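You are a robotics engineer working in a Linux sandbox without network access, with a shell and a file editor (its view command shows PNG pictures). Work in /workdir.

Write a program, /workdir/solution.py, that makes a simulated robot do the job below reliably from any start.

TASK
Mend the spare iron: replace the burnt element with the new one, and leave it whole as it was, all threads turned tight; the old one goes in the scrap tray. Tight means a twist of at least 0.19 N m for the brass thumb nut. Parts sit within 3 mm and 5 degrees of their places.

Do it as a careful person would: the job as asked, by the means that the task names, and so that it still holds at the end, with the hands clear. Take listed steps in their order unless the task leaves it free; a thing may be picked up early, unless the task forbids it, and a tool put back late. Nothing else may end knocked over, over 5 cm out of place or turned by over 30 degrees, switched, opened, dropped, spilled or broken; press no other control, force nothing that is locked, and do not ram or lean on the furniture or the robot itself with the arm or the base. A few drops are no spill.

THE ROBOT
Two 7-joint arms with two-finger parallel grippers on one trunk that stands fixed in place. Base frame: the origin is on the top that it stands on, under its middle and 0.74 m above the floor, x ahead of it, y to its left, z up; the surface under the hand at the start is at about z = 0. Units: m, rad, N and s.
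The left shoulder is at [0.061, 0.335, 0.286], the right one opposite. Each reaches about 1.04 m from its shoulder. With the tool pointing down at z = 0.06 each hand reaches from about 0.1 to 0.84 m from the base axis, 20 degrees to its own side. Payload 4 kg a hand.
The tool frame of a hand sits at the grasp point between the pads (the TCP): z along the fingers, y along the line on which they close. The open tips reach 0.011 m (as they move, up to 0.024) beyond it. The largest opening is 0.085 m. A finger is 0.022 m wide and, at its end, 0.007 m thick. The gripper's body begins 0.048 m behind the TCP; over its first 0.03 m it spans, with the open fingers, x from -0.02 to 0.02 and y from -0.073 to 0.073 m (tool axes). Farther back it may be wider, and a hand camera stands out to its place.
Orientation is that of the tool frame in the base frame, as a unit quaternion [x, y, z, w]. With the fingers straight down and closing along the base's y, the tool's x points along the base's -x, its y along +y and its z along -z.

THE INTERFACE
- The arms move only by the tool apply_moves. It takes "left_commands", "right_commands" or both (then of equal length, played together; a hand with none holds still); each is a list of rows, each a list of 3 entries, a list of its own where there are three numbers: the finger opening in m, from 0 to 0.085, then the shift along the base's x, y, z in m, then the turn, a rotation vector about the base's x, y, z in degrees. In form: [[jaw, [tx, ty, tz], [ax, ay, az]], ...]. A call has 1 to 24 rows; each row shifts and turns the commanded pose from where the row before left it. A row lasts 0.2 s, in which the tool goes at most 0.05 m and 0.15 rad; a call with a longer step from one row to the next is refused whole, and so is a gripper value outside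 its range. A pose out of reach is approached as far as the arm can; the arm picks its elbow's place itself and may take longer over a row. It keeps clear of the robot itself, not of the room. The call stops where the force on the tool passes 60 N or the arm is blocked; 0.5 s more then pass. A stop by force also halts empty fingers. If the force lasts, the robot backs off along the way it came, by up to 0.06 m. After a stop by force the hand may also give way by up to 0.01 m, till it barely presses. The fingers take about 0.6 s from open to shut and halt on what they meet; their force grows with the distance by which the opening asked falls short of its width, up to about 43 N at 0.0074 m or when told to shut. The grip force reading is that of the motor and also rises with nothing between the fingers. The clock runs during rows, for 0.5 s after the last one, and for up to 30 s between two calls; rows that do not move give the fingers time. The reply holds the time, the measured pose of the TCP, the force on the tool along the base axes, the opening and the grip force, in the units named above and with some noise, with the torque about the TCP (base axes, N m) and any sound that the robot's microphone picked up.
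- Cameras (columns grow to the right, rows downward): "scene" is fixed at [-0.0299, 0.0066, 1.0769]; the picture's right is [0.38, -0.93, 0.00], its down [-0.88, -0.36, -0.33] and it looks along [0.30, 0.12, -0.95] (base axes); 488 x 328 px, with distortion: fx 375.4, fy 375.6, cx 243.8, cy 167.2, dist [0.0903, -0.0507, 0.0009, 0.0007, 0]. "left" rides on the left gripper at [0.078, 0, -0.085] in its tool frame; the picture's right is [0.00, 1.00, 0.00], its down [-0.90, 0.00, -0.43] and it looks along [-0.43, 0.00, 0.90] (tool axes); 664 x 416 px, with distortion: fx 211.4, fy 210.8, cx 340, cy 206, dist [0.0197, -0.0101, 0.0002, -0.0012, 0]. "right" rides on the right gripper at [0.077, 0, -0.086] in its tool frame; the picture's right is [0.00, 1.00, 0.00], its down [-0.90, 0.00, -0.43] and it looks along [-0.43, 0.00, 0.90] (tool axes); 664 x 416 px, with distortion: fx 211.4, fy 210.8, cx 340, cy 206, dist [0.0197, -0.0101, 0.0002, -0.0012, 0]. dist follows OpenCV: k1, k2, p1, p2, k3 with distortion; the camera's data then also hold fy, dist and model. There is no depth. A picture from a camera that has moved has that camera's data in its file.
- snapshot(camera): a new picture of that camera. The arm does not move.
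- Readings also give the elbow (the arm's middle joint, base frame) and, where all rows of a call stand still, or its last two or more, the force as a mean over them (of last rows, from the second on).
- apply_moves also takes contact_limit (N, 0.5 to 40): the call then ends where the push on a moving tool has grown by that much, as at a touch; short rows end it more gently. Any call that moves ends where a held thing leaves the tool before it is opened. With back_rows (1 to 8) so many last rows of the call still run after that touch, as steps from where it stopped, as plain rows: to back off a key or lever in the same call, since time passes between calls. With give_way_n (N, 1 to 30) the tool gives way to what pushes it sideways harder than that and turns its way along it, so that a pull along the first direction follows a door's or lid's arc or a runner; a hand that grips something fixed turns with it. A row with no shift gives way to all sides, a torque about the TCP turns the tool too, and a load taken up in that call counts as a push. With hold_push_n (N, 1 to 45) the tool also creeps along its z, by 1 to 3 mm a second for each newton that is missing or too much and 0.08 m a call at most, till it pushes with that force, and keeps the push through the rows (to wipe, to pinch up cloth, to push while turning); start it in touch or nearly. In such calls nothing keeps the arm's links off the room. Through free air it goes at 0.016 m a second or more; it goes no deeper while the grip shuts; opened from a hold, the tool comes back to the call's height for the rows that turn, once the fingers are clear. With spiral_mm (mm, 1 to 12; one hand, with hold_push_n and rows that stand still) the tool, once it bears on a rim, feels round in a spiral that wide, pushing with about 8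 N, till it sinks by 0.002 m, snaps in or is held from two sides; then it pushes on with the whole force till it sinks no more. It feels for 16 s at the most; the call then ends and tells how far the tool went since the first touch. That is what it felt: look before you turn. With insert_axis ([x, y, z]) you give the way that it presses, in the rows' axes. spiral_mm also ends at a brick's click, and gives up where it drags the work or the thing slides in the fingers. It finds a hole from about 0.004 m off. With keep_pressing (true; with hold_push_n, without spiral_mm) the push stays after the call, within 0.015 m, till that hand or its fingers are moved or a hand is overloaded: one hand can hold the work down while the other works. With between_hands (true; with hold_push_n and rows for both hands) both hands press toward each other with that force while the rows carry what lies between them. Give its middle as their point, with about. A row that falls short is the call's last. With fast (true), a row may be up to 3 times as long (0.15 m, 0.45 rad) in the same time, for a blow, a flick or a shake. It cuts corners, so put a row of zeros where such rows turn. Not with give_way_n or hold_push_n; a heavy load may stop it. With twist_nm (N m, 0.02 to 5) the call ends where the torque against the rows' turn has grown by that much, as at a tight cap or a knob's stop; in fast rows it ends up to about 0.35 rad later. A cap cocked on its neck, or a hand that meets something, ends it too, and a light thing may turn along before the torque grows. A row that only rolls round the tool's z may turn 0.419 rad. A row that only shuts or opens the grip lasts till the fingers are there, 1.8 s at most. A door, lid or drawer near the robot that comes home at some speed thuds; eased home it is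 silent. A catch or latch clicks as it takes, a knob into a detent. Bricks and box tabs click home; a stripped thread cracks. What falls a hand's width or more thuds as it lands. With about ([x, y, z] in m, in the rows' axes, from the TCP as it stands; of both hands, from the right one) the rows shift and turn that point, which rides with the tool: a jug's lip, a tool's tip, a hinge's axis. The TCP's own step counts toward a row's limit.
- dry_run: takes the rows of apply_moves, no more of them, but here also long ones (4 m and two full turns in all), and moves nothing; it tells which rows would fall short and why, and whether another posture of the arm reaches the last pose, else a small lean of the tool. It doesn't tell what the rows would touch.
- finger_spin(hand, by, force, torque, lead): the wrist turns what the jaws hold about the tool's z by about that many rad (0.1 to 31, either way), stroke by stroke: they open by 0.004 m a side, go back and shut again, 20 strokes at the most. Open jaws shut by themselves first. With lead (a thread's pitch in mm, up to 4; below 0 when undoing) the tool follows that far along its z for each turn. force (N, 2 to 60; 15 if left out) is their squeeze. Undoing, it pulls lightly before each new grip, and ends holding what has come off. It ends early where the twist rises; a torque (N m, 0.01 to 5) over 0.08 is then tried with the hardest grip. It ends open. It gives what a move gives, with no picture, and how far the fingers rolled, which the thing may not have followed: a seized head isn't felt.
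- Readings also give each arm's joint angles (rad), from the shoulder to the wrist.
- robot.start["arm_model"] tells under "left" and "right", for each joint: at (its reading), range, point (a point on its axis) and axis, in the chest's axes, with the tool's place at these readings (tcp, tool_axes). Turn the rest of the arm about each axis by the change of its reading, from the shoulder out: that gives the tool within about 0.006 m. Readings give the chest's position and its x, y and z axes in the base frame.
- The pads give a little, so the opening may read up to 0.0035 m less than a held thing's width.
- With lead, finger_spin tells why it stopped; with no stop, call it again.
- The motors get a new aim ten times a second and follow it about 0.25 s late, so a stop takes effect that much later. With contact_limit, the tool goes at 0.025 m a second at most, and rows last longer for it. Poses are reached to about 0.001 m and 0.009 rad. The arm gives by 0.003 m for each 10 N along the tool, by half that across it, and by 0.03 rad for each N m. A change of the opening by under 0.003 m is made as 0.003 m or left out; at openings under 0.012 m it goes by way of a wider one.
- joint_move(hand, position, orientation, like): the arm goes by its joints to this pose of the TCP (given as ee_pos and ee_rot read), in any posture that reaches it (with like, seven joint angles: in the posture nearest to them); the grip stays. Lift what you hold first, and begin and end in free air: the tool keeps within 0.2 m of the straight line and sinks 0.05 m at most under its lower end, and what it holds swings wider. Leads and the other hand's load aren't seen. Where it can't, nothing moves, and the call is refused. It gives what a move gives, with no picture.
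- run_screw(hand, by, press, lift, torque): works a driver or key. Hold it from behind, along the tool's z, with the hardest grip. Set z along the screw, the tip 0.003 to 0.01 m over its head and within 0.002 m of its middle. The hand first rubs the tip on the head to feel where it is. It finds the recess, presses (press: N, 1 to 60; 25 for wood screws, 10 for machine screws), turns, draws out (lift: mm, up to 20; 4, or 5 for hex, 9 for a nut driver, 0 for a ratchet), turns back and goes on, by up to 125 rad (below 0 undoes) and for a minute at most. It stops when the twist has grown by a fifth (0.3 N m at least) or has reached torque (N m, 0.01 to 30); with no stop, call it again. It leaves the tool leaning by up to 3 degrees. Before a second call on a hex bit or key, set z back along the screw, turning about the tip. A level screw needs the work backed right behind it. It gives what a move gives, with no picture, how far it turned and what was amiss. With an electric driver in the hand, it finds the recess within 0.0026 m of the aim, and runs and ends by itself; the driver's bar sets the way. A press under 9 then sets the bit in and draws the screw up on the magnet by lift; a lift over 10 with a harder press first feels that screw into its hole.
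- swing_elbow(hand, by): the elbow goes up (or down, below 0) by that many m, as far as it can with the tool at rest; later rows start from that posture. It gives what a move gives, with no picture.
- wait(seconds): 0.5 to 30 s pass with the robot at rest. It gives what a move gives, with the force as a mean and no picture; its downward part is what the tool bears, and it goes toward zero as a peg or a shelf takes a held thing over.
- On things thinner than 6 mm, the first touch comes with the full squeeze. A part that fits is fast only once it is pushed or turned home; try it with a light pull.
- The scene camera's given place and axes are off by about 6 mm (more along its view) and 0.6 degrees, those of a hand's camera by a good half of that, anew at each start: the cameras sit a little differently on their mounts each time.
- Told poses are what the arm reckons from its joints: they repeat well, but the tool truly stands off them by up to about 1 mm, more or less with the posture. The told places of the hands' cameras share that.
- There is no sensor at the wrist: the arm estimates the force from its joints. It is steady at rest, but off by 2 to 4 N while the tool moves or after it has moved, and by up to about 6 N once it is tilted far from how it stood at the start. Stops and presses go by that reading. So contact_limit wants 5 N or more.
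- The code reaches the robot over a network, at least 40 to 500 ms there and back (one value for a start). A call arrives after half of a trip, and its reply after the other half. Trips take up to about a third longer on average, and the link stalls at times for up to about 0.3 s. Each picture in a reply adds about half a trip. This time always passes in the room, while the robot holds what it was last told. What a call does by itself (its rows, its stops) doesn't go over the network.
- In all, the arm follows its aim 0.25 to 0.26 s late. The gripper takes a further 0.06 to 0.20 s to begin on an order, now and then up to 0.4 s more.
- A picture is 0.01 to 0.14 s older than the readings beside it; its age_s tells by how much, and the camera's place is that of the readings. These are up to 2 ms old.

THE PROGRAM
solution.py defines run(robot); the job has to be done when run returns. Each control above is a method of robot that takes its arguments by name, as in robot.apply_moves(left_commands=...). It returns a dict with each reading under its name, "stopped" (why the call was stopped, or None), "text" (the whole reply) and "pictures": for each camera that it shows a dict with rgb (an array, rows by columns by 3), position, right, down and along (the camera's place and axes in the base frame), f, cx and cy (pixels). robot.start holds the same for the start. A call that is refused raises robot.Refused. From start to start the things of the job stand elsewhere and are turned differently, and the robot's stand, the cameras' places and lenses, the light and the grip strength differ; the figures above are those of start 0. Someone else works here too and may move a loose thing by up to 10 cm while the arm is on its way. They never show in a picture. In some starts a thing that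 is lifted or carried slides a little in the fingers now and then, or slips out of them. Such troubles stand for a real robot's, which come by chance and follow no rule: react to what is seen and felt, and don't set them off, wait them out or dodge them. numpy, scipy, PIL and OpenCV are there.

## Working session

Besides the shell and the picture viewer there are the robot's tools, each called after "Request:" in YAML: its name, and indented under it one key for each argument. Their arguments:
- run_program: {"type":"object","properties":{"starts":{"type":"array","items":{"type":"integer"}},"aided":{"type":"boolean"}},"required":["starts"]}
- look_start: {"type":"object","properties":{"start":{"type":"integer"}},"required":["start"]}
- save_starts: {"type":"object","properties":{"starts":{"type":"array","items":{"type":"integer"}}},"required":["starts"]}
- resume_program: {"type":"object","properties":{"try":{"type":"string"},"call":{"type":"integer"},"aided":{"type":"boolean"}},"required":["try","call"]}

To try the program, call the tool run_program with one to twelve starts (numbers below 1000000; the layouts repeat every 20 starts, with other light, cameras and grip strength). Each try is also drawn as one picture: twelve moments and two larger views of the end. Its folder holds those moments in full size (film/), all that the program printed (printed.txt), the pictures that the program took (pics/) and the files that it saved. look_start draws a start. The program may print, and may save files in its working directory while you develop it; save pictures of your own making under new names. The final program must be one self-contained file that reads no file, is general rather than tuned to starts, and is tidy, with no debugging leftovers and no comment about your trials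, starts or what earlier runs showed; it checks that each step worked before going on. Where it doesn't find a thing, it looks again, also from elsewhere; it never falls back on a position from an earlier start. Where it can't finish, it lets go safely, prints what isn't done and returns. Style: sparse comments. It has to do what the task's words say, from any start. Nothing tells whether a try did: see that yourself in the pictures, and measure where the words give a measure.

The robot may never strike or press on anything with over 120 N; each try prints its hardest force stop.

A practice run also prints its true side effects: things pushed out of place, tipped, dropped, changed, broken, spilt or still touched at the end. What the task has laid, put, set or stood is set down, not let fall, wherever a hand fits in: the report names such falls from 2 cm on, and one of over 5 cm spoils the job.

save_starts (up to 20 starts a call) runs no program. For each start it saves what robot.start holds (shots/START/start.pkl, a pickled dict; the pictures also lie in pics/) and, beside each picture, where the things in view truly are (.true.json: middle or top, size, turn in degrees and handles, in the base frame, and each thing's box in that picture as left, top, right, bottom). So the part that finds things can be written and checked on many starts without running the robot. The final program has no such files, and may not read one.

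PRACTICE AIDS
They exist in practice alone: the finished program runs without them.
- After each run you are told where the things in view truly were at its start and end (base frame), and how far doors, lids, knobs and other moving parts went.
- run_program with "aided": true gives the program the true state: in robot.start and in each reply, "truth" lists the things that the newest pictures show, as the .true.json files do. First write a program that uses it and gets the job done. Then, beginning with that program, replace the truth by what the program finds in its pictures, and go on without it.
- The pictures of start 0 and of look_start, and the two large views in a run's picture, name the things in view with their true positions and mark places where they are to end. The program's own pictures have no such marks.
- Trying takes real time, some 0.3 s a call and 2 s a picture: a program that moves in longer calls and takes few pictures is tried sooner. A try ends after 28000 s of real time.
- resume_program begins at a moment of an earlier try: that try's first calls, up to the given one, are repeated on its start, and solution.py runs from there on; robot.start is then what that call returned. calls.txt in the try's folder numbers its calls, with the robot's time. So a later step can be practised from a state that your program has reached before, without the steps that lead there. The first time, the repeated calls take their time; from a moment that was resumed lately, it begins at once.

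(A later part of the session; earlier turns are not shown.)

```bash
        return views[0]

    def regrip(self, arm, nut, way, view):
        """Rolls the open hand back for a stroke and centres it on the nut. Returns the nut's height."""
        back = -way * STROKE / 2 - arm.roll(arm.aim)
        if abs(back) > 15:
            arm.spin(back)
        height = self.fit_nut(nut, [view, arm.look()])
        target = self.over_nut(arm, nut, -way * STROKE / 2)
        if not near(arm.aim, target, 0.0004, 1):
            arm.go(target)
        return height

    @staticmethod
    def let_nut_go(arm, nut):
        arm.grip(nut.width + 0.007)
        return arm.look()

    def unscrew(self, nut):
        if not self.on_iron(nut):
            return self.search(nut)
        arm = self.nut_arm(self.home(nut).p, self.aside(nut).p)
        view = self.close_in(arm, nut, 1)
        for count in range(20):
            height = self.regrip(arm, nut, 1, view)
            arm.grip(0 if height < nut.seat + 0.0015 else nut.width - 0.003)
            arm.spin(STROKE)
            if height > THREAD_TOP - 0.0002 or count >= 8:
                arm.grip(0)
                before, weight = arm.pose, arm.weigh()
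                arm.rise(0.003)
                if weight - arm.weigh() < 4 and arm.pose.p[2] - before.p[2] > 0.002:
                    break
                arm.rise(-0.003)
            view = self.let_nut_go(arm, nut)
        else:
            raise Trouble(f'the {nut.name} does not come off')
        arm.load, arm.hold = nut, grip_on(nut).inv()
        self.lift(arm)
        self.put_aside(arm)

    def fetch_nut(self, nut):
        """Finds the stud, then picks up the nut with the same arm."""
        for _ in range(5):
            arm = self.use(self.nut_arm(self.home(nut).p, self.where[nut].p))
            arm.grip(WIDE_OPEN)
            self.travel(arm, arm.eased(arm.rolled(self.home(nut).p, STROKE / 2).at_height(0.17)))
            if self.refit(COVER, [arm.look()]) is None:
                raise Trouble('the cover cannot be made out')
            self.move_iron(self.where[COVER])
            self.where[COVER] = self.home(COVER)
            self.where[nut] = Pose(self.where[nut].p, yaw=180)
            if self.take(arm, nut, grip_on(nut)):
                self.lift(arm)
                return arm
        raise Trouble(f'the {nut.name} could not be picked up')

    def start_nut(self, arm, nut):
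        """Sets the held nut on its stud."""
        stud = self.home(nut).p
        for _ in range(4):
            target = Pose([*stud[:2], STUD_TOP], yaw=(arm.rolled(stud, STROKE / 2) @ arm.hold).yaw)
            self.carry(arm, target, 0.03)
            arm.go(self.hand_for(arm, target, 0.004), 0.015)
            arm.feel(self.hand_for(arm, target.at_height(THREAD_TOP - 0.0005)), 6)
            if self.check_hold(arm).p[2] > THREAD_TOP + 0.002:
                arm.follow([arm.aim] * 2, hold_push_n=6, spiral_mm=3)
                arm.aim = arm.pose
            if self.check_hold(arm).p[2] < THREAD_TOP + 0.002:
                return
            arm.rise(0.02)
        raise Trouble(f'the {nut.name} does not go onto its stud')

    def screw_on(self, nut):
        if self.on_iron(nut):
            arm = self.nut_arm(self.home(nut).p)
            view = self.close_in(arm, nut, -1)
        else:
            arm = self.fetch_nut(nut)
            self.start_nut(arm, nut)
            arm.spin(-STROKE)
            pose = self.check_hold(arm)
            self.where[nut], arm.load = pose.level(pose.p[2]), None
            view = self.let_nut_go(arm, nut)
        last = np.inf
        for _ in range(20):
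            height = self.regrip(arm, nut, -1, view)
            low = height < nut.seat + 0.0015
            if low and last - height < 0.0004:
                if self.tighten(arm, nut):
                    return self.release(arm, nut)
            else:
                arm.grip(0 if low else nut.width - 0.003)
                if height > THREAD_TOP - 0.001:
                    arm.rise(-0.001)
                arm.spin(-STROKE)
            view, last = self.let_nut_go(arm, nut), height
        raise Trouble(f'the {nut.name} does not get tight')

    def tighten(self, arm, nut):
        """Turns the nut with the hardest grip. Returns whether it then resists the twist asked for."""
        arm.grip(0)
        arm.spin(-90)
        arm.grip(nut.width + 0.007)
        stopped = arm.call('finger_spin', hand=arm.side, by=1.0, torque=0.22, lead=1)
        arm.jaw = arm.width
        return 'rose' in (stopped or '')

    def free_hands(self):
        """Sets down whatever is held and takes the hand up."""
        arm = self.busy
        if arm is None:
            return
        if arm.load and arm.width > arm.load.width - 0.008:
            arm.rise(max(0.0, STUD_TOP + 0.015 - (arm.pose @ arm.hold).p[2]), 0.008)
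            self.put_aside(arm)
        elif arm.load:
            self.where[arm.load], arm.load = (arm.pose @ arm.hold).level(0), None
        arm.grip(max(arm.jaw, min(arm.width + 0.008, WIDE_OPEN)))
        arm.rise(max(0.0, TRAVEL_HEIGHT - arm.aim.p[2]))

    def recover(self):
        self.free_hands()
        if self.iron:
            self.find_iron()


def attempt(job, name, step, arguments, tries=4):
    for count in range(tries):
        try:
            if count:
                job.recover()
            step(*arguments)
            return True
        except Trouble as trouble:
            print(f'Trying to {name}: {trouble}.')
    return False


def run(robot):
    job = Job(robot)
    steps = job.steps()
    for index, (name, step, arguments) in enumerate(steps):
        if not attempt(job, name, step, arguments):
            print('Not done:', '; '.join(name for name, _, _ in steps[index:]))
            break
    else:
        print('The iron is mended.')
    attempt(job, 'take the hands away', job.free_hands, ())
E
python - <<'E'
s=open('/workdir/dev/tail.py').read()
s=s.replace("for n in 'calibrate search take lift release set_down'.split()","for n in 'calibrate search take lift release set_down find_iron'.split()")
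s=s.replace("'pick_out free_spot plan'","'pick_out free_spot plan element_clings'").replace("'measure_iron thread_on","'sight_iron thread_on")
a=s.index("_reach, _go, _spin ="); b=s.index("_settle = settle")
s=s[:a]+'''_go, _spin, _travel = Arm.go, Arm.spin, Bench.travel
def go(self, target, step=0.04):
    _go(self, target, step); log('go', ps(target), 'err (%.1f %.1f %.1f a%.1f)' % (*(self.pose.p - target.p) * 1e3, gap(self.pose, target)[1]), 'F', self.force.round(0))
def spin(self, d):
    b = self.pose; _spin(self, d); log('spin %.0f' % d, 'got %.1f' % wrap(self.pose.yaw - b.yaw - d), 'drift', ((self.pose.p - b.p) * 1e3).round(1), 'F', self.force.round(0), 'T', DEV['reply'][self.side + '_ft_torque'], 'w', self.width)
_route = Arm.route
def route(self, *a):
    r = _route(self, *a); ROUTES.append((a[1:], r)); return r
_glide = Arm.glide
def glide(self, path):
    for a, r in ROUTES:
        if np.allclose(r[-1].p, path[-1].p) and any(np.allclose(r[len(r) // 2].p, p.p) and np.allclose(r[len(r) // 2].R, p.R) for p in path):
            log('route', self.side, '%.3f' % a[0], a[1:], 'of', len(ROUTES), 'rows', len(path), 'maxx %.3f' % max(p.p[0] for p in path)); break
    del ROUTES[:]; _glide(self, path)
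Arm.go, Arm.spin, Arm.route, Arm.glide, ROUTES = go, spin, route, glide, []
'''+s[b:]
s=s.replace("if job.table is not None: pickle","if job.iron is not None: pickle")
open('/workdir/dev/tail.py','w').write(s)
E
python build.py dev tries=3 && python -c "
import importlib.util,os
os.chdir('/tmp'); exec(open('/workdir/solution.py').read())"; cat dev/t5.py
```

```text
1493 lines
exec(open('dev/lib.py').read())
import json
class Rb: pass
for st in range(20):
    Rb.start=pickle.load(open(f'shots/{st}/start.pkl','rb')); arms=[Arm(Rb,s) for s in ('left','right')]
    T=json.load(open(glob.glob(f'shots/{st}/pics/*scene.true.json')[0]))['things']
    def tp(name,back,z):
        t=[t for t in T if name in t['name']][0]; return Pose([*(t.get('centre') or t['top'])[:2],z],yaw=t['yaw'])@Pose([-back*MM,0,0])
    iron=tp('mat',103,SOLE_TOP); el=tp('new el',99,0); tray=tp('tray',0,TRAY_FLOOR)
    def plan(part,src,dsts,turns,tilts):
        o=[]
        for a,turn,tilt,(k,d) in itertools.product(arms,turns,tilts,enumerate(dsts)):
            g=grip_on(part,turn,tilt); P=[src@g,d@g]; c=a.comfort(*P,*[p.moved(.055*UP) for p in P]); o.append((c-.02*abs(tilt),round(c,2),a.side[0],turn,tilt,k))
        return max(o)[1:]
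    print(st,'new',plan(NEW,el,[iron],(0,180),range(-15,31,5)),'any',plan(NEW,el,[el],(0,90,180,270),range(-20,36,5)),'burnt',plan(BURNT,iron,[tray@Pose([0,0,0],yaw=y)@Pose(-BURNT.middle) for y in (0,180)],(0,180),range(-15,31,5)),'cover',plan(COVER,iron,[iron.moved([.15,.125,-.02])],(0,),(0,)),'plate',plan(PLATE,iron,[iron.moved([.15,-.125,-.02])],(0,),(0,)))
```

Request:
run_program:
  starts: [0,2,7,9,11]
  aided: true

```text
start 0: the program ran to its end; ended at 513 s after 276 calls; force stops 0; side effects: mend burnt is still touched; picture: runs/023_start0/film.png
truly, at the start (base frame, m): new element middle [0.344, -0.241, 0.012], turned -9.0 degrees; iron cover middle [0.28, 0.072, 0.072], turned -90.0 degrees; brass thumb nut middle [0.28, 0.173, 0.064], turned -90.0 degrees; brass thumb nut middle [0.28, -0.008, 0.064], turned -90.0 degrees; scrap tray top [0.261, 0.416, 0.004], turned -71.0 degrees; iron leaflet middle [0.615, 0.121, 0.133], turned -92.0 degrees; scrap tray middle [0.261, 0.416, 0.014], turned -71.0 degrees; rubber service mat middle [0.28, 0.07, 0.005], turned -90.0 degrees; soleplate middle [0.28, 0.072, 0.038], turned -90.0 degrees
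truly, at the end (base frame, m): new element middle [0.344, -0.241, 0.012], turned -9.0 degrees; pressure plate middle [0.425, -0.062, 0.013], turned -90.0 degrees; iron cover middle [0.441, 0.196, 0.05], turned -90.0 degrees; brass thumb nut middle [0.333, -0.056, 0.016], turned -16.0 degrees; brass thumb nut middle [0.232, -0.056, 0.016], turned -16.0 degrees; burnt element middle [0.321, -0.427, 0.048], turned -86.0 degrees; scrap tray top [0.261, 0.416, 0.004], turned -71.0 degrees; scrap tray middle [0.261, 0.416, 0.014], turned -71.0 degrees; striped t-shirt middle [0.218, -0.661, 0.032], its own corners (two of the hem, then the upper outer ends) [[0.139, -0.665, 0.001], [0.211, -0.657, 0.001], [0.267, -0.759, 0.001], [0.163, -0.584, 0.001]], the middle of its top edge [0.302, -0.683, 0.005], 20% lying open; rubber service mat middle [0.281, 0.07, 0.005], turned -90.0 degrees; soleplate middle [0.283, 0.071, 0.038], turned -90.0 degrees
Trying to put the burnt element in the scrap tray: the burnt element is not where the fingers should hold it.
Trying to put the burnt element in the scrap tray: the burnt element is not where the fingers should hold it.
Trying to put the burnt element in the scrap tray: the burnt element is not where the fingers should hold it.
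step 5 FAILED t 501.4 calls 267
Not done: put the burnt element in the scrap tray; fit the new element; fit the pressure plate; fit the cover; screw the heel nut on tight; screw the nose nut on tight
Trying to take the hands away: the burnt element is not where the fingers should hold it.
Trying to take the hands away: the burnt element is not where the fingers should hold it.
Trying to take the hands away: the burnt element is not where the fingers should hold it.
step 99 FAILED t 512.5 calls 276

start 2: the program ran to its end; ended at 654 s after 329 calls; force stops 0; side effects: none; picture: runs/023_start2/film.png
truly, at the start (base frame, m): new element middle [0.224, -0.479, 0.012], turned -149.0 degrees; iron cover middle [0.23, -0.128, 0.072], turned -90.0 degrees; brass thumb nut middle [0.23, -0.027, 0.064], turned -90.0 degrees; brass thumb nut middle [0.23, -0.208, 0.064], turned -90.0 degrees; scrap tray top [0.266, 0.213, 0.004], turned -104.0 degrees; iron leaflet middle [0.574, -0.162, 0.133], turned -90.0 degrees; soleplate middle [0.23, -0.128, 0.038], turned -90.0 degrees; rubber service mat middle [0.23, -0.13, 0.005], turned -90.0 degrees
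truly, at the end (base frame, m): new element middle [0.224, -0.479, 0.012], turned -149.0 degrees; pressure plate middle [0.374, -0.262, 0.013], turned -90.0 degrees; iron cover middle [0.385, -0.005, 0.05], turned -90.0 degrees; brass thumb nut middle [0.279, -0.256, 0.016], turned 105.0 degrees; brass thumb nut middle [0.179, -0.255, 0.016], turned 25.0 degrees; burnt element middle [0.227, -0.129, 0.033], turned -90.0 degrees; scrap tray top [0.266, 0.213, 0.004], turned -104.0 degrees; striped t-shirt middle [0.168, -0.861, 0.032], its own corners (two of the hem, then the upper outer ends) [[0.089, -0.865, 0.001], [0.161, -0.857, 0.001], [0.217, -0.959, 0.001], [0.113, -0.784, 0.001]], the middle of its top edge [0.252, -0.883, 0.005], 20% lying open; scrap tray middle [0.266, 0.213, 0.014], turned -104.0 degrees
Trying to put the burnt element in the scrap tray: the burnt element is nowhere to be seen.
Trying to put the burnt element in the scrap tray: the burnt element is nowhere to be seen.
Trying to put the burnt element in the scrap tray: the burnt element is nowhere to be seen.
step 5 FAILED t 650.1 calls 328
Not done: put the burnt element in the scrap tray; fit the new element; fit the pressure plate; fit the cover; screw the heel nut on tight; screw the nose nut on tight

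start 7: the program ran to its end; ended at 1094 s after 596 calls; force stops 0; side effects: none; picture: runs/023_start7/film.png
truly, at the start (base frame, m): new element middle [0.306, -0.262, 0.012], turned -12.0 degrees; iron cover middle [0.23, 0.022, 0.072], turned -90.0 degrees; brass thumb nut middle [0.23, 0.123, 0.064], turned -90.0 degrees; brass thumb nut middle [0.23, -0.058, 0.064], turned -90.0 degrees; scrap tray top [0.252, 0.375, 0.004], turned -107.0 degrees; iron leaflet middle [0.568, -0.008, 0.133], turned -91.0 degrees; scrap tray middle [0.252, 0.375, 0.014], turned -107.0 degrees; rubber service mat middle [0.23, 0.02, 0.005], turned -90.0 degrees; soleplate middle [0.23, 0.022, 0.038], turned -90.0 degrees
truly, at the end (base frame, m): iron cover middle [0.225, 0.02, 0.072], turned -91.0 degrees; brass thumb nut middle [0.226, 0.121, 0.064], turned 137.0 degrees; brass thumb nut middle [0.224, -0.06, 0.064], turned 142.0 degrees; burnt element middle [0.253, 0.375, 0.016], turned 74.0 degrees; scrap tray top [0.252, 0.375, 0.004], turned -107.0 degrees; rubber service mat middle [0.228, 0.019, 0.005], turned -90.0 degrees; soleplate middle [0.225, 0.02, 0.038], turned -91.0 degrees; striped t-shirt middle [0.168, -0.711, 0.032], its own corners (two of the hem, then the upper outer ends) [[0.089, -0.715, 0.001], [0.161, -0.707, 0.001], [0.218, -0.809, 0.001], [0.114, -0.634, 0.001]], the middle of its top edge [0.252, -0.733, 0.005], 20% lying open; iron leaflet middle [0.568, -0.008, 0.133], turned -91.0 degrees
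Trying to fit the pressure plate: the pressure plate slipped out of the fingers.
Trying to screw the heel nut on tight: the heel nut is not on its stud.
step 10 ok t 1091.4 calls 594
The iron is mended.

start 9: the program ran to its end; ended at 443 s after 238 calls; force stops 0; side effects: mend plate is still touched; picture: runs/023_start9/film.png
truly, at the start (base frame, m): new element middle [0.318, -0.365, 0.012], turned -45.0 degrees; iron cover middle [0.28, -0.078, 0.072], turned -90.0 degrees; brass thumb nut middle [0.28, 0.023, 0.064], turned -90.0 degrees; brass thumb nut middle [0.28, -0.158, 0.064], turned -90.0 degrees; scrap tray top [0.311, 0.262, 0.004], turned -82.0 degrees; iron leaflet middle [0.615, -0.101, 0.133], turned -87.0 degrees; scrap tray middle [0.311, 0.262, 0.014], turned -82.0 degrees; soleplate middle [0.28, -0.078, 0.038], turned -90.0 degrees; rubber service mat middle [0.28, -0.08, 0.005], turned -90.0 degrees
truly, at the end (base frame, m): new element middle [0.318, -0.365, 0.012], turned -45.0 degrees; pressure plate middle [0.429, -0.227, 0.084], turned -90.0 degrees; iron cover middle [0.43, 0.006, 0.05], turned -90.0 degrees; brass thumb nut middle [0.331, -0.206, 0.016], turned 105.0 degrees; brass thumb nut middle [0.229, -0.205, 0.016], turned 105.0 degrees; burnt element middle [0.279, -0.08, 0.033], turned -90.0 degrees; scrap tray top [0.311, 0.262, 0.004], turned -82.0 degrees; iron leaflet middle [0.615, -0.101, 0.133], turned -87.0 degrees; rubber service mat middle [0.28, -0.082, 0.005], turned -90.0 degrees; soleplate middle [0.28, -0.083, 0.038], turned -90.0 degrees; striped t-shirt middle [0.218, -0.811, 0.032], its own corners (two of the hem, then the upper outer ends) [[0.139, -0.815,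 0.001], [0.211, -0.807, 0.001], [0.268, -0.909, 0.001], [0.164, -0.734, 0.001]], the middle of its top edge [0.302, -0.833, 0.005], 20% lying open
Trying to take the pressure plate off: the left arm falls short of [ 0.429 -0.216  0.048].
Trying to take the pressure plate off: the left arm was stopped: it fell short.
Trying to take the pressure plate off: something lies where the pressure plate was to go.
step 4 FAILED t 438.7 calls 235
Not done: take the pressure plate off; put the burnt element in the scrap tray; fit the new element; fit the pressure plate; fit the cover; screw the heel nut on tight; screw the nose nut on tight
Trying to take the hands away: there is no room for the pressure plate.
Trying to take the hands away: there is no room for the pressure plate.
Trying to take the hands away: there is no room for the pressure plate.
step 99 FAILED t 442.6 calls 238

start 11: the program ran to its end; ended at 962 s after 583 calls; force stops 0; side effects: none; picture: runs/023_start11/film.png
truly, at the start (base frame, m): new element middle [0.26, -0.255, 0.012], turned -108.0 degrees; iron cover middle [0.23, 0.072, 0.072], turned -90.0 degrees; brass thumb nut middle [0.23, 0.173, 0.064], turned -90.0 degrees; brass thumb nut middle [0.23, -0.008, 0.064], turned -90.0 degrees; scrap tray top [0.277, 0.432, 0.004], turned -74.0 degrees; iron leaflet middle [0.573, 0.081, 0.133], turned -92.0 degrees; soleplate middle [0.23, 0.072, 0.038], turned -90.0 degrees; rubber service mat middle [0.23, 0.07, 0.005], turned -90.0 degrees; scrap tray middle [0.277, 0.432, 0.014], turned -74.0 degrees
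truly, at the end (base frame, m): iron cover middle [0.235, 0.07, 0.072], turned -87.0 degrees; brass thumb nut middle [0.239, -0.01, 0.064], turned 147.0 degrees; burnt element middle [0.276, 0.431, 0.016], turned -73.0 degrees; rubber service mat middle [0.231, 0.07, 0.005], turned -90.0 degrees; soleplate middle [0.236, 0.07, 0.038], turned -87.0 degrees; striped t-shirt middle [0.168, -0.661, 0.032], its own corners (two of the hem, then the upper outer ends) [[0.089, -0.665, 0.001], [0.161, -0.657, 0.001], [0.218, -0.759, 0.001], [0.114, -0.584, 0.001]], the middle of its top edge [0.252, -0.683, 0.005], 20% lying open; iron leaflet middle [0.573, 0.081, 0.133], turned -92.0 degrees
step 10 ok t 960.1 calls 581
The iron is mended.
```

```bash
cd /workdir; sed -n '/===== 6/,/===== 9/p' runs/023_start7/log.txt | grep -v "   T " | cut -c1-200
```

```text
 263  488.1  ===== 6 fit the new element
 263  488.1  plan new element [(229.2 122.5 20.2 y-89.83 t0.00)] [0 180] range(-20, 31, 5) -> [left (37.0 0.0 29.0 y-0.00 t0.00) (229.2 122.5 20.2 y-89.83 t0.00)]
 263  488.1  take left new element (37.0 0.0 29.0 y-0.00 t0.00)
 263  488.1    route right 0.180 ((0, 1), 0) of 1 rows 40 maxx 0.360
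 266  500.2    route left 0.180 ((0, 1), 0) of 1 rows 46 maxx 0.360
 269  513.4    !! swing_elbow {'hand': 'left', 'by': 0.019842021756730444} 
 270  514.7    go (246.0 -250.2 79.0 y-11.80 t0.00) err (0.2 -0.4 -0.7 a0.3) F [-1. -1. -1.]
 271  514.7    look 71 left (246.2 -250.6 78.3 y-12.06 t0.23) w 0.0460 F [-1.2 -0.6 -0.8]
 271  514.7    settle [v71] new element (209.1 -241.6 0.0 y-11.71 t0.04) d [-0.9  0.9  0. ] [-0.02 -0.04  0.09] met 0.90 vis 0.84
 272  518.4    feel left (245.3 -249.1 29.1 y-11.71 t0.00) -> 0.0000
 273  518.4    look 72 left (245.5 -249.1 28.9 y-12.06 t0.23) w 0.0460 F [-1.7 -0.9  0.5]
 273  518.4    settle [v72] new element (209.1 -241.5 0.1 y-11.68 t0.06) d [-0.   0.1  0. ] [-0.04  0.04  0.03] met 0.94 vis 0.57
 274  519.8  lift left
 275  521.3    feel left (245.3 -249.1 44.0 y-11.78 t0.05) 20 -> 0.0000
 277  522.8    look 73 left (246.0 -248.6 68.8 y-12.06 t0.34) w 0.0240 F [-1.8  1.  -0.7]
 277  522.8    settle [v73] new element (209.9 -240.9 40.2 y-11.70 t0.42) d [ 0.1 -0.2  0.4] [-0.01  0.22  0.36] met 0.85 vis 0.34
 277  522.8  sight_iron left
 277  522.8    route left 0.115 ((0, 0.5), 0) of 4 rows 84 maxx 0.245
 282  545.4    !! swing_elbow {'hand': 'left', 'by': 0.03751711731999863} 
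 283  546.6    go (166.3 80.7 113.8 y-90.19 t0.22) err (-0.5 0.1 0.1 a0.3) F [ 0. -0. -2.]
 284  546.6    look 74 left (165.8 80.8 113.9 y-90.33 t0.47) w 0.0240 F [ 0.3 -0.4 -2. ]
 285  549.2    go (294.2 85.9 113.8 y-90.19 t0.22) err (-0.4 -0.9 0.9 a0.4) F [-1. -1. -1.]
 286  549.2    look 75 left (293.8 85.0 114.7 y-89.84 t0.26) w 0.0240 F [-0.6 -0.9 -1.2]
 287  551.4    go (229.2 85.7 113.8 y-90.19 t0.22) err (0.3 -1.2 0.3 a0.4) F [ 1.  0. -2.]
 287  551.4    settle [v74 v75] sole (227.2 121.6 20.4 y-90.07 t0.00) d [ 0.9 -2.   0.2] [-0.   -0.   -0.24] met 1.00 vis 0.28
 287  551.4  thread_on left new element
 288  551.4    look 76 left (229.5 84.5 114.1 y-89.84 t0.26) w 0.0240 F [ 0.8  0.  -2.2]
 288  551.4    settle [v76] new element (228.5 121.1 86.5 y-89.46 t0.75) d [ 0.3 -0.7  1.2] [0.   0.77 0.02] met 0.72 vis 0.34
 289  552.9    go (227.8 85.4 101.1 y-90.44 t0.99) err (-0.2 -0.4 -0.4 a0.2) F [ 2. -0. -2.]
 290  552.9    look 77 left (227.6 85.0 100.7 y-90.32 t0.90) w 0.0240 F [ 1.9 -0.1 -1.7]
 290  552.9    settle [v77] new element (227.4 121.0 72.8 y-89.94 t0.15) d [0.3 0.5 0.1] [0.   0.02 0.01] met 0.68 vis 0.34
 291  554.2    go (227.3 85.7 98.0 y-90.45 t1.01) err (0.1 -0.0 -0.4 a0.2) F [-2.  0. -1.]
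 292  555.5    feel left (227.3 85.7 87.0 y-90.45 t1.01) 6 -> 0.0000
 293  555.5    look 78 left (227.3 85.3 86.9 y-90.32 t0.90) w 0.0240 F [-0.5  1.3 -2.3]
 293  555.5    settle [v78] new element (226.6 121.4 58.7 y-89.95 t0.09) d [-0.1 -0.4 -0.3] [ 0.   -0.13 -0.01] met 0.69 vis 0.34
 294  559.0    !! apply_moves {'contact_limit': 12} stopped in row 10 (left hand): the force on the tool changed by as much as was asked; the commanded pose now lies on the row's line, as far along as
 296  561.0  feel left (227.7 85.5 47.4 y-90.44 t0.88) 12 -> 0.0000
 296  561.0  release left new element
 299  564.4  look 79 left (227.4 85.5 97.2 y-90.49 t0.81) w 0.0381 F [-0.9  0.7 -1.5]
 299  564.4  settle [v79] new element (227.6 120.2 20.7 y-90.34 t0.03) d [1.4 0.4 0.5] [ 0.   -0.03 -0.28] met 0.79 vis 0.75
 299  564.4  ===== 7 fit the pressure plate
 299  564.4  plan pressure plate [(227.2 121.6 23.2 y-90.07 t0.00)] -> [left (88.0 0.0 36.0 y-0.00 t0.00) (227.2 121.6 23.2 y-90.07 t0.00)]
 299  564.4  take left pressure plate (88.0 0.0 36.0 y-0.00 t0.00)
 300  566.3    route left 0.180 ((0, 1), 0) of 1 rows 11 maxx 0.375
 302  571.3    go (375.1 -99.7 86.2 y-89.80 t0.00) err (-0.1 -0.1 -0.1 a0.3) F [-0. -2. -2.]
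 303  571.3    look 80 left (375.0 -99.8 86.1 y-89.92 t0.32) w 0.0341 F [-0.2 -1.6 -1.6]
 303  571.3    settle [v80] pressure plate (374.9 -11.9 0.2 y-89.82 t0.02) d [0.2 0.1 0. ] [ 0.    0.02 -0.01] met 1.00 vis 0.82
 304  574.9    feel left (375.1 -99.9 36.2 y-89.82 t0.00) -> 0.0000
 305  574.9    look 81 left (375.6 -99.9 36.1 y-89.92 t0.32) w 0.0341 F [-0.8 -0.5 -1. ]
 305  574.9    settle [v81] pressure plate (374.9 -11.8 0.1 y-89.81 t0.01) d [-0.1  0.  -0.1] [0.01 0.   0.01] met 0.95 vis 0.77
 306  576.5  lift left
 307  578.0    feel left (375.2 -99.9 51.2 y-89.84 t0.06) 20 -> 0.0000
 309  579.6    look 82 left (374.9 -100.0 76.3 y-89.84 t0.32) w 0.0128 F [ 0.  -0.6 -4.1]
 309  579.6    settle [v82] pressure plate (374.0 -12.4 40.0 y-89.73 t0.33) d [ 0.4 -0.4 -0.3] [ 0.   -0.08  0.1 ] met 0.99 vis 0.64
 309  579.6  sight_iron left
 309  579.6    route left 0.121 ((0, 1), 0) of 1 rows 9 maxx 0.375
 310  581.4    !! apply_moves {} stopped in row 5 (left hand): the held thing left the tool; the commanded pose is now the measured one
 310  581.4  TROUBLE the pressure plate slipped out of the fingers
 310  581.4  free_hands 
 312  583.8  find_iron 
 313  585.3    route left 0.180 ((0, 1), 0) of 1 rows 14 maxx 0.333
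 315  588.8    look 83 left (227.4 19.1 200.0 y179.77 t0.26) w 0.0851 F [ 0.4 -0.4 -1.9]
 315  588.8    settle [v83] sole (226.4 121.7 20.2 y-89.92 t0.00) d [-0.  -0.8 -0. ] [-0.    0.    0.15] met 0.96 vis 0.60
 315  588.8  plan pressure plate [(226.4 121.7 23.2 y-89.92 t0.00)] -> [left (88.0 0.0 36.0 y-0.00 t0.00) (226.4 121.7 23.2 y-89.92 t0.00)]
 315  588.8  take left pressure plate (88.0 0.0 36.0 y-0.00 t0.00)
 316  590.6    route left 0.180 ((0, 1), 0) of 1 rows 14 maxx 0.333
 318  595.5    go (332.8 -62.4 86.0 y-89.25 t0.00) err (0.5 -0.5 -0.4 a0.3) F [ 0.  0. -1.]
 319  595.5    look 84 left (333.3 -62.9 85.6 y-89.35 t0.26) w 0.0343 F [ 0.   0.1 -0.8]
 319  595.5    settle [v84] pressure plate (331.1 26.3 -0.0 y-88.42 t0.01) d [-0.8 -0.6 -0. ] [-0.    0.01  0.83] met 0.16 vis 0.82
 319  595.5    settle [v84] pressure plate (346.5 24.5 -20.8 y-89.57 t1.14) d [  1.2  14.8 -20.8] [-0.47 -1.04 -0.32] met 0.37 vis 0.84
 320  597.0    search pressure plate
 321  598.5      route left 0.180 ((0, 1), 0) of 1 rows 17 maxx 0.333
 323  602.6      look 85 left (333.1 -73.2 200.7 y-179.89 t0.11) w 0.0851 F [ 0.8  0.3 -1.4]
 323  602.6        settle [v85] pressure plate (375.4 -12.3 0.0 y-90.90 t0.00) d [-0.6 -2.2  0. ] [-0.   0.   1.1] met 0.91 vis 0.93
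 323  602.6      pick_out pressure plate [v85] -> True
 323  602.6  plan pressure plate [(226.4 121.7 23.2 y-89.92 t0.00)] -> [left (88.0 0.0 36.0 y-0.00 t0.00) (226.4 121.7 23.2 y-89.92 t0.00)]
 323  602.6  take left pressure plate (88.0 0.0 36.0 y-0.00 t0.00)
 324  605.9    route left 0.180 ((0, 1), 0) of 1 rows 15 maxx 0.374
 326  610.9    go (374.0 -100.3 86.0 y-90.90 t0.00) err (0.4 0.2 0.5 a0.2) F [ 0. -1.  0.]
 327  610.9    look 86 left (374.4 -100.1 86.5 y-90.89 t0.16) w 0.0343 F [ 0.4 -0.8  0.1]
 327  610.9    settle [v86] pressure plate (375.3 -12.5 0.0 y-90.92 t0.02) d [ 0.2 -0.1  0. ] [ 0.    0.02 -0.03] met 1.00 vis 0.83
 328  614.5    feel left (373.9 -100.5 36.0 y-90.92 t0.00) -> 0.0000
 329  614.5    look 87 left (373.8 -100.4 35.7 y-90.89 t0.16) w 0.0343 F [ 0.5 -1.1  1. ]
 329  614.5    settle [v87] pressure plate (375.5 -12.5 -0.0 y-90.90 t0.02) d [ 0.   0.3 -0. ] [ 0.01 -0.01  0.03] met 0.91 vis 0.75
 330  616.2  lift left
 331  617.7    feel left (373.9 -100.5 50.9 y-90.92 t0.03) 20 -> 0.0000
 333  619.3    look 88 left (373.7 -100.7 76.3 y-90.97 t0.16) w 0.0128 F [-1.1 -2.1 -4.3]
 333  619.3    settle [v88] pressure plate (374.5 -12.2 40.2 y-90.73 t0.05) d [-0.6 -0.7  0.2] [0.01 0.21 0.24] met 0.97 vis 0.66
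 333  619.3  sight_iron left
 333  619.3    route left 0.121 ((0, 1), 0) of 1 rows 9 maxx 0.374
 335  624.1    go (161.9 33.1 121.2 y-90.16 t0.21) err (0.0 -0.6 -0.1 a0.3) F [-0. -0. -4.]
 336  624.1    look 89 left (161.9 32.5 121.1 y-90.40 t0.32) w 0.0128 F [-0.3 -0.2 -4.3]
 337  626.7    go (291.9 33.3 121.2 y-90.16 t0.21) err (-0.1 -0.2 -0.5 a0.2) F [-0.  0. -4.]
 338  626.7    look 90 left (291.8 33.1 120.7 y-90.00 t0.16) w 0.0128 F [-0.5  0.  -4.5]
 339  628.1    go (226.9 33.2 121.2 y-90.16 t0.21) err (-0.1 0.3 0.4 a0.2) F [-0. -2. -6.]
 339  628.1    settle [v89 v90] sole (226.9 121.8 20.4 y-89.94 t0.04) d [-0.2  0.5  0.2] [ 0.01  0.03 -0.02] met 1.00 vis 0.43
 339  628.1  thread_on left pressure plate
 340  628.1    look 91 left (226.8 33.5 121.6 y-90.00 t0.26) w 0.0128 F [-0.4 -1.5 -5.6]
 340  628.1    settle [v91] pressure plate (225.8 121.1 85.5 y-89.77 t0.09) d [ 0.8 -0.4  0.1] [ 0.    0.01 -0.01] met 0.86 vis 0.64
 341  629.5    go (227.7 34.2 109.1 y-90.17 t0.22) err (0.2 0.1 -0.5 a0.3) F [-2. -1. -6.]
 342  629.5    look 92 left (227.9 34.3 108.6 y-89.84 t0.16) w 0.0128 F [-1.6 -1.1 -5.5]
 342  629.5    settle [v92] pressure plate (227.0 122.6 72.7 y-89.77 t0.02) d [-0.6  0.5  0. ] [ 0.   -0.04 -0.16] met 0.75 vis 0.66
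 343  630.8    go (227.5 33.5 106.0 y-90.01 t0.18) err (-0.4 0.2 -0.4 a0.0) F [-1. -1. -3.]
 344  632.1    feel left (227.5 33.5 95.0 y-90.01 t0.18) 6 -> 0.0000
 345  632.1    look 93 left (227.3 32.7 95.1 y-90.00 t0.16) w 0.0128 F [ 0.3  1.5 -4.8]
 345  632.1    settle [v93] pressure plate (225.2 121.5 62.2 y-89.51 t0.94) d [-0.4 -1.5  3. ] [-0.01  0.92  0.42] met 0.69 vis 0.69
 346  635.6    !! apply_moves {'contact_limit': 12} stopped in row 10 (left hand): the force on the tool changed by as much as was asked; the commanded pose now lies on the row's line, as far along as
 348  637.6  feel left (228.3 33.6 56.6 y-90.43 t1.11) 12 -> 0.0000
 348  637.6  release left pressure plate
 351  640.5  look 94 left (228.6 33.4 106.7 y-90.65 t1.22) w 0.0264 F [ 0.8 -0.9 -1.1]
 351  640.5  settle [v94] pressure plate (228.1 121.5 23.6 y-90.12 t0.04) d [0.3 1.2 0.4] [ 0.01  0.03 -0.18] met 0.88 vis 0.80
 351  640.5  ===== 8 fit the cover
 351  640.5  plan cover [(226.9 121.8 22.0 y-89.94 t0.00)] -> [left (90.3 0.0 93.0 y-0.00 t0.00) (226.9 121.8 22.0 y-89.94 t0.00)]
 351  640.5  take left cover (90.3 0.0 93.0 y-0.00 t0.00)
 352  642.2    route left 0.180 ((0, 1), 0) of 1 rows 8 maxx 0.378
 354  645.4    go (378.3 158.4 142.8 y-90.07 t0.00) err (-0.2 0.3 -0.0 a0.4) F [ 0. -0.  0.]
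 355  645.4    look 95 left (378.1 158.7 142.8 y-90.00 t0.36) w 0.0455 F [ 0.  -0.2  0.1]
 355  645.4    settle [v95] cover (378.5 248.8 -0.1 y-90.09 t0.07) d [-0.1  0.1  0.1] [-0.    0.07 -0.03] met 0.91 vis 0.82
 356  649.0    feel left (378.4 158.5 92.8 y-90.09 t0.00) -> 0.0000
 357  649.0    look 96 left (378.0 158.2 92.7 y-90.00 t0.11) w 0.0455 F [-1.6 -0.5 -1.5]
 357  649.0    settle [v96] cover (378.4 248.8 -0.1 y-90.01 t0.05) d [ 0.  -0.1  0.1] [0.   0.05 0.08] met 0.84 vis 0.77
 358  650.7  lift left
 359  652.4    feel left (378.3 158.5 107.8 y-90.08 t0.02) 20 -> 0.0000
 361  653.9    look 97 left (378.1 157.8 132.6 y-90.00 t0.11) w 0.0229 F [ 0.9 -1.4 -3.5]
 361  653.9    settle [v97] cover held (377.0 248.7 39.8 y-89.86 t0.08) d [-0.8 -1.3  0.4] [-0.13  0.01  0.14] met 0.84 vis 0.70
 361  653.9  sight_iron left
 361  653.9    route left 0.178 ((0, 1), 0) of 1 rows 9 maxx 0.378
 363  658.7    go (162.8 30.7 177.6 y-90.08 t0.13) err (0.5 0.6 0.3 a0.1) F [ 0. -0. -5.]
 364  658.7    look 98 left (163.3 31.3 177.9 y-90.16 t0.16) w 0.0229 F [ 0.2 -0.5 -4.7]
 365  661.2    go (292.8 30.8 177.6 y-90.08 t0.13) err (-0.3 -0.4 -0.3 a0.1) F [ 0. -2. -3.]
 366  661.2    look 99 left (292.5 30.4 177.3 y-90.08 t0.11) w 0.0229 F [ 0.1 -2.5 -2.9]
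 367  662.7    go (227.8 30.8 177.6 y-90.08 t0.13) err (-0.1 -0.3 0.4 a0.1) F [ 0.  0. -5.]
 367  662.7    settle [v98 v99] sole (226.8 122.0 20.6 y-89.86 t0.03) d [-0.2 -0.   0.4] [ 0.   -0.03  0.07] met 1.00 vis 0.36
 367  662.7  thread_on left cover
 368  662.7    look 100 left (227.7 30.5 178.0 y-90.16 t0.16) w 0.0229 F [ 0.4  0.  -5.3]
 368  662.7    settle [v100] cover held (226.8 121.4 85.6 y-90.00 t0.16) d [ 0.2 -0.2  0.2] [-0.13  0.11  0.02] met 0.91 vis 0.70
 369  664.7    go (227.8 31.3 137.6 y-90.02 t0.29) err (0.3 -0.1 -0.6 a0.3) F [-1. -0. -4.]
 370  664.7    look 101 left (228.1 31.2 137.0 y-90.16 t0.11) w 0.0229 F [-1.4 -0.1 -4.4]
 370  664.7    settle [v101] cover held (227.0 122.1 44.4 y-90.00 t0.10) d [ 0.1 -0.  -0.4] [ 0.08 -0.2  -0.01] met 0.83 vis 0.70
 371  666.1    go (228.0 31.1 134.7 y-90.02 t0.19) err (-0.0 -0.1 -0.3 a0.2) F [ 0. -1. -4.]
 372  667.4    feel left (228.0 31.1 123.7 y-90.02 t0.19) 6 -> 0.0000
 373  667.4    look 102 left (227.4 31.1 123.1 y-90.16 t0.11) w 0.0229 F [ 0.1 -1.  -4. ]
 373  667.4    settle [v102] cover held (227.0 121.7 30.7 y-89.96 t0.04) d [0.4 0.7 0.2] [ 0.06 -0.01  0.04] met 0.86 vis 0.70
 374  669.0  feel left (227.4 31.4 113.4 y-90.06 t0.15) 12 -> 0.0000
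 374  669.0  release left cover
 377  671.8  look 103 left (227.4 31.2 163.9 y-90.16 t0.11) w 0.0367 F [-1.   0.1  0.3]
 377  671.8  settle [v103] cover (226.8 121.8 22.0 y-90.06 t0.03) d [ 0.2 -0.1 -0. ] [-0.    0.03 -0.2 ] met 0.92 vis 0.78
 377  671.8  ===== 9 screw the heel nut on tight
```

```bash
cd /workdir && sed -n '/===== 9/,/===== 10/p' runs/023_start7/log.txt | grep -v "route\|look" | cut -c1-210 | head -90
```

```text
 377  671.8  ===== 9 screw the heel nut on tight
 384  695.7  !! swing_elbow {'hand': 'right', 'by': 0.023941557265966695} 
 385  696.8  go (226.8 122.0 170.0 y24.73 t0.00) err (1.0 -0.8 -0.6 a0.2) F [-1.  2.  4.]
 386  696.8  settle [v104] cover (227.7 121.4 22.0 y-90.12 t0.04) d [0.4 0.9 0. ] [ 0.   -0.04 -0.06] met 0.86 vis 0.73
 386  696.8  take right heel nut (0.0 0.0 30.0 y-0.00 t0.00)
 390  709.2    go (279.6 -105.1 89.0 y180.00 t0.00) err (0.1 0.9 0.3 a0.3) F [-1.  1.  2.]
 391  709.2    settle [v105] heel nut (278.3 -105.3 9.0 y180.00 t0.00) d [1.3 0.2 0. ] [-0. -0. -0.] met 0.85 vis 0.84
 392  712.8    feel right (278.3 -105.3 39.0 y180.00 t0.00) -> 0.0000
 393  712.8    settle [v106] heel nut (278.2 -105.4 9.0 y180.00 t0.00) d [0.1 0.  0. ] [-0. -0. -0.] met 0.85 vis 0.84
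 394  714.9  lift right
 395  716.6    feel right (278.3 -105.2 54.1 y179.98 t0.02) 20 -> 0.0000
 397  718.9    settle [v107] heel nut (278.6 -105.9 49.5 y179.89 t0.12) d [-0.9  0.6  1.2] [-0.01  0.06  0.  ] met 0.84 vis 0.70
 397  718.9  start_nut right heel nut
 400  729.2    go (228.7 121.2 125.8 y24.61 t0.06) err (-0.0 0.1 -0.7 a0.2) F [1. 0. 1.]
 401  729.2    settle [v108] heel nut (228.1 121.4 96.7 y24.37 t0.08) d [ 0.4 -0.2  0.4] [0.01 0.02 0.  ] met 0.70 vis 0.69
 402  730.7    go (228.3 121.3 99.4 y24.61 t0.08) err (0.0 -0.2 -0.0 a0.3) F [-2.  1.  3.]
 403  732.2      !! apply_moves {'contact_limit': 6} stopped in row 3 (right hand): the force on the tool changed by as much as was asked; the commanded pose now lies on the row's line, as far along as the tool
 405  734.6      !! apply_moves {'contact_limit': 6} stopped in row 2 (right hand): the force on the tool changed by as much as was asked; the commanded pose now lies on the row's line, as far along as the tool
 405  734.6    feel right (228.3 121.3 90.9 y24.61 t0.08) 6 -> 0.0021
 406  734.6    settle [v109] heel nut (227.2 121.8 64.2 y21.82 t0.08) d [-0.3  0.2 -0.4] [-0.03 -0.   -3.  ] met 0.90 vis 0.68
 407  734.6    settle [v110] heel nut (227.2 121.8 64.1 y21.82 t0.09) d [ 0.  0. -0.] [-0.02 -0.   -0.  ] met 0.88 vis 0.68
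 408  739.9  spin -270 got -0.2 drift [-0.5  0.  -0.8] F [-2.  1. -2.] T [0.05, -0.4, 0.0] w 0.0244
 409  739.9  settle [v111] heel nut (227.6 120.3 63.5 y114.65 t0.31) d [-0.3  0.1  0.1] [ 0.01 -0.01  3.  ] met 0.84 vis 0.68
 412  746.0  spin 270 got -0.2 drift [0.5 0.  0. ] F [-1.  2.  1.] T [-0.12, -0.06, 0.02] w 0.0312
 413  746.0  settle [v112 v113] heel nut (227.6 120.7 63.2 y114.65 t0.00) d [ 0.4 -0.2 -0.3] [ 0. -0.  0.] met 0.60 vis 0.83
 414  747.4  go (227.6 120.7 93.2 y24.60 t0.00) err (-0.0 -0.1 0.7 a0.4) F [-1.  2.  1.]
 417  753.7  spin -270 got -0.2 drift [ 0.9 -0.7 -1.4] F [-0.  1.  1.] T [0.27, -0.28, 0.0] w 0.024
 420  760.0  spin 270 got 0.0 drift [-0.2  0.8 -0.1] F [-1.  1.  2.] T [0.04, -0.31, -0.05] w 0.0308
 421  760.0  settle [v114 v115] heel nut (227.3 121.1 61.9 y114.65 t0.00) d [ 0.4  0.1 -1.2] [ 0. -0.  0.] met 0.72 vis 0.84
 422  761.4  go (227.3 121.1 91.9 y24.64 t0.00) err (0.7 0.0 0.3 a0.3) F [-1.  1.  2.]
 424  766.9  spin -270 got 0.1 drift [-0.8 -0.3 -0.4] F [0. 0. 1.] T [0.27, -0.17, -0.13] w 0.024
 427  773.1  spin 270 got 0.2 drift [0.5 0.2 0.2] F [-2. -0.  2.] T [0.26, -0.19, 0.18] w 0.0308
 428  773.1  settle [v116 v117] heel nut (227.3 120.1 61.4 y114.65 t0.00) d [-0.9  0.4 -0.5] [ 0. -0. -0.] met 0.58 vis 0.82
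 429  774.5  go (227.3 120.1 91.4 y24.60 t0.00) err (0.4 -0.6 -0.6 a0.3) F [-2.  1.  1.]
 431  780.0  spin -270 got -0.1 drift [ 1.5 -0.7 -0.3] F [3. 4. 4.] T [-0.33, 0.02, 0.0] w 0.024
 434  786.1  spin 270 got 0.4 drift [ 0.5 -0.1 -0.4] F [-1.  0.  1.] T [0.18, -0.14, 0.06] w 0.0308
 435  786.1  settle [v118 v119] heel nut (227.1 120.5 60.2 y114.65 t0.00) d [ 0.4  0.  -1.2] [ 0. -0.  0.] met 0.65 vis 0.82
 436  787.4  go (227.1 120.5 90.2 y24.64 t0.00) err (0.1 -0.3 0.7 a0.2) F [-0.  1.  2.]
 438  793.0  spin -270 got -0.5 drift [ 0.9 -0.8 -0.2] F [ 3. -0.  0.] T [-0.2, -0.03, -0.01] w 0.024
 441  798.7  spin 270 got 0.1 drift [ 0.6  0.4 -0.4] F [-1.  0.  1.] T [0.1, -0.36, -0.07] w 0.0308
 442  798.7  settle [v120 v121] heel nut (226.9 120.8 59.8 y114.65 t0.00) d [ 0.3  0.1 -0.3] [ 0. -0.  0.] met 0.61 vis 0.83
 443  800.0  go (226.9 120.8 89.8 y24.67 t0.00) err (-0.2 -0.4 -0.0 a0.1) F [0. 1. 1.]
 445  805.4  spin -270 got -0.3 drift [ 0.5 -0.5 -0.2] F [ 4. -4.  2.] T [0.22, -0.22, -0.15] w 0.024
 448  811.6  spin 270 got -0.1 drift [ 1.2  0.  -0.9] F [-1.  0.  2.] T [0.07, 0.01, -0.01] w 0.0308
 449  811.6  settle [v122 v123] heel nut (226.7 120.0 59.3 y114.65 t0.00) d [-0.6  0.5 -0.6] [0. 0. 0.] met 0.65 vis 0.82
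 450  813.0  go (226.7 120.0 89.3 y24.67 t0.00) err (-0.3 -0.0 0.7 a0.4) F [0. 2. 3.]
 452  819.4  spin -270 got -0.5 drift [ 0.5 -0.1  0.9] F [ 1. -3.  1.] T [0.05, -0.36, 0.09] w 0.0244
 455  826.9  spin 270 got -0.1 drift [-0.5  0.6  0.6] F [1. 0. 2.] T [-0.01, 0.11, 0.09] w 0.0304
 456  826.9  settle [v124 v125] heel nut (226.6 120.8 58.7 y114.65 t0.00) d [ 0.7 -0.2 -0.6] [-0. -0.  0.] met 0.54 vis 0.82
 456  826.9  TROUBLE the heel nut is not on its stud
 456  826.9  free_hands 
 458  830.1  find_iron 
 462  839.5    settle [v126] cover (226.8 120.2 22.0 y-89.85 t0.00) d [ 1.2 -0.9 -0. ] [-0.    0.    0.26] met 0.72 vis 0.66
 465  847.8  !! swing_elbow {'hand': 'right', 'by': 0.04261603556021054} 
 466  848.7  go (225.8 118.8 149.3 y-70.28 t0.00) err (-0.1 -0.0 0.0 a0.6) F [-2.  2.  3.]
 468  851.0  spin 95 got 0.0 drift [0.5 0.3 0.2] F [-3.  1.  3.] T [-0.06, -0.56, -0.15] w 0.0343
 469  851.0  settle [v127 v128] heel nut (227.2 120.6 58.3 y114.91 t0.00) d [ 1. -2. -1.] [-0.  0.  0.] met 0.84 vis 0.83
 470  852.5  go (227.2 120.6 108.3 y24.63 t0.00) err (-0.6 -0.2 -0.2 a0.3) F [ 0. -0.  2.]
 471  854.2  feel right (227.2 120.6 88.3 y24.63 t0.00) -> 0.0000
 472  854.2  settle [v127 v129] heel nut (226.9 120.9 58.3 y117.91 t0.00) d [0.4 0.2 0. ] [-0.  0.  3.] met 0.73 vis 0.83
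 473  855.6  go (226.9 120.9 88.3 y24.68 t0.00) err (0.2 -0.5 -0.4 a0.2) F [-0.  0.  4.]
 475  860.9  spin -270 got 0.2 drift [-0.3  0.  -0.7] F [ 3. -0.  2.] T [0.11, 0.25, 0.07] w 0.024
 478  866.6  spin 270 got 0.2 drift [ 1.   0.3 -0.2] F [-0.  1.  2.] T [-0.01, -0.05, 0.09] w 0.0312
 479  866.6  settle [v130 v131] heel nut (226.3 120.5 57.5 y117.91 t0.00) d [-0.1  0.7 -0.8] [0. 0. 0.] met 0.75 vis 0.82
 480  868.0  go (226.3 120.5 87.5 y24.73 t0.00) err (-0.0 -0.6 0.5 a0.2) F [1. 2. 3.]
 482  873.5  spin -270 got 0.5 drift [0.2 0.8 0.5] F [-1. -0.  5.] T [-0.07, -0.33, 0.21] w 0.0249
 485  879.3  spin 270 got 0.1 drift [ 1.1 -0.1 -0.2] F [0. 2. 2.] T [-0.19, -0.21, 0.13] w 0.0317
 486  879.3  settle [v132 v133] heel nut (226.3 120.0 57.7 y120.91 t0.00) d [-0.4  0.3  0.3] [-0. -0.  3.] met 0.62 vis 0.84
 487  880.7  go (226.3 120.0 87.7 y24.71 t0.00) err (0.2 -0.1 -0.4 a0.3) F [0. 3. 2.]
 487  880.7  tighten right heel nut
 489  884.5    spin -90 got 0.8 drift [ 0.5  0.2 -2.1] F [1. 2. 2.] T [0.26, -0.06, 0.3] w 0.0249
 491  897.5    !! finger_spin {'hand': 'right', 'by': 1.0, 'torque': 0.22, 'lead': 1} fingers rolled: 0.017 | strokes: 2 | stopped: the twist at the wrist rose to the torque asked for
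 491  897.5  release right heel nut
 493  899.9     T new element [0.226, 0.02, 0.033] -90.0 0
 493  899.9     T iron cover [0.226, 0.019, 0.072] -90.0 0
 493  899.9     T brass thumb nut [0.227, 0.12, 0.064] 138.0 0
 493  899.9     T brass thumb nut [0.18, -0.106, 0.016] 105.0 0
 493  899.9     T burnt element [0.253, 0.375, 0.016] 74.0 0
 493  899.9     T soleplate [0.226, 0.019, 0.038] -90.0 0
 493  899.9     T rubber service mat [0.229, 0.019, 0.005] -90.0 0
 493  899.9     T scrap tray [0.252, 0.375, 0.014] -107.0 0
 493  899.9  ===== 10 screw the nose nut on tight
 594 1091.4  ===== 99 take the hands away
 594 1091.4  free_hands 
 596 1093.9     T new element [0.225, 0.021, 0.033] -91.0 0
 596 1093.9     T iron cover [0.225, 0.02, 0.072] -91.0 0
 596 1093.9     T brass thumb nut [0.226, 0.121, 0.064] 137.0 0
 596 1093.9     T brass thumb nut [0.224, -0.06, 0.064] 142.0 0
 596 1093.9     T burnt element [0.253, 0.375, 0.016] 74.0 0
 596 1093.9     T rubber service mat [0.228, 0.019, 0.005] -90.0 0
```

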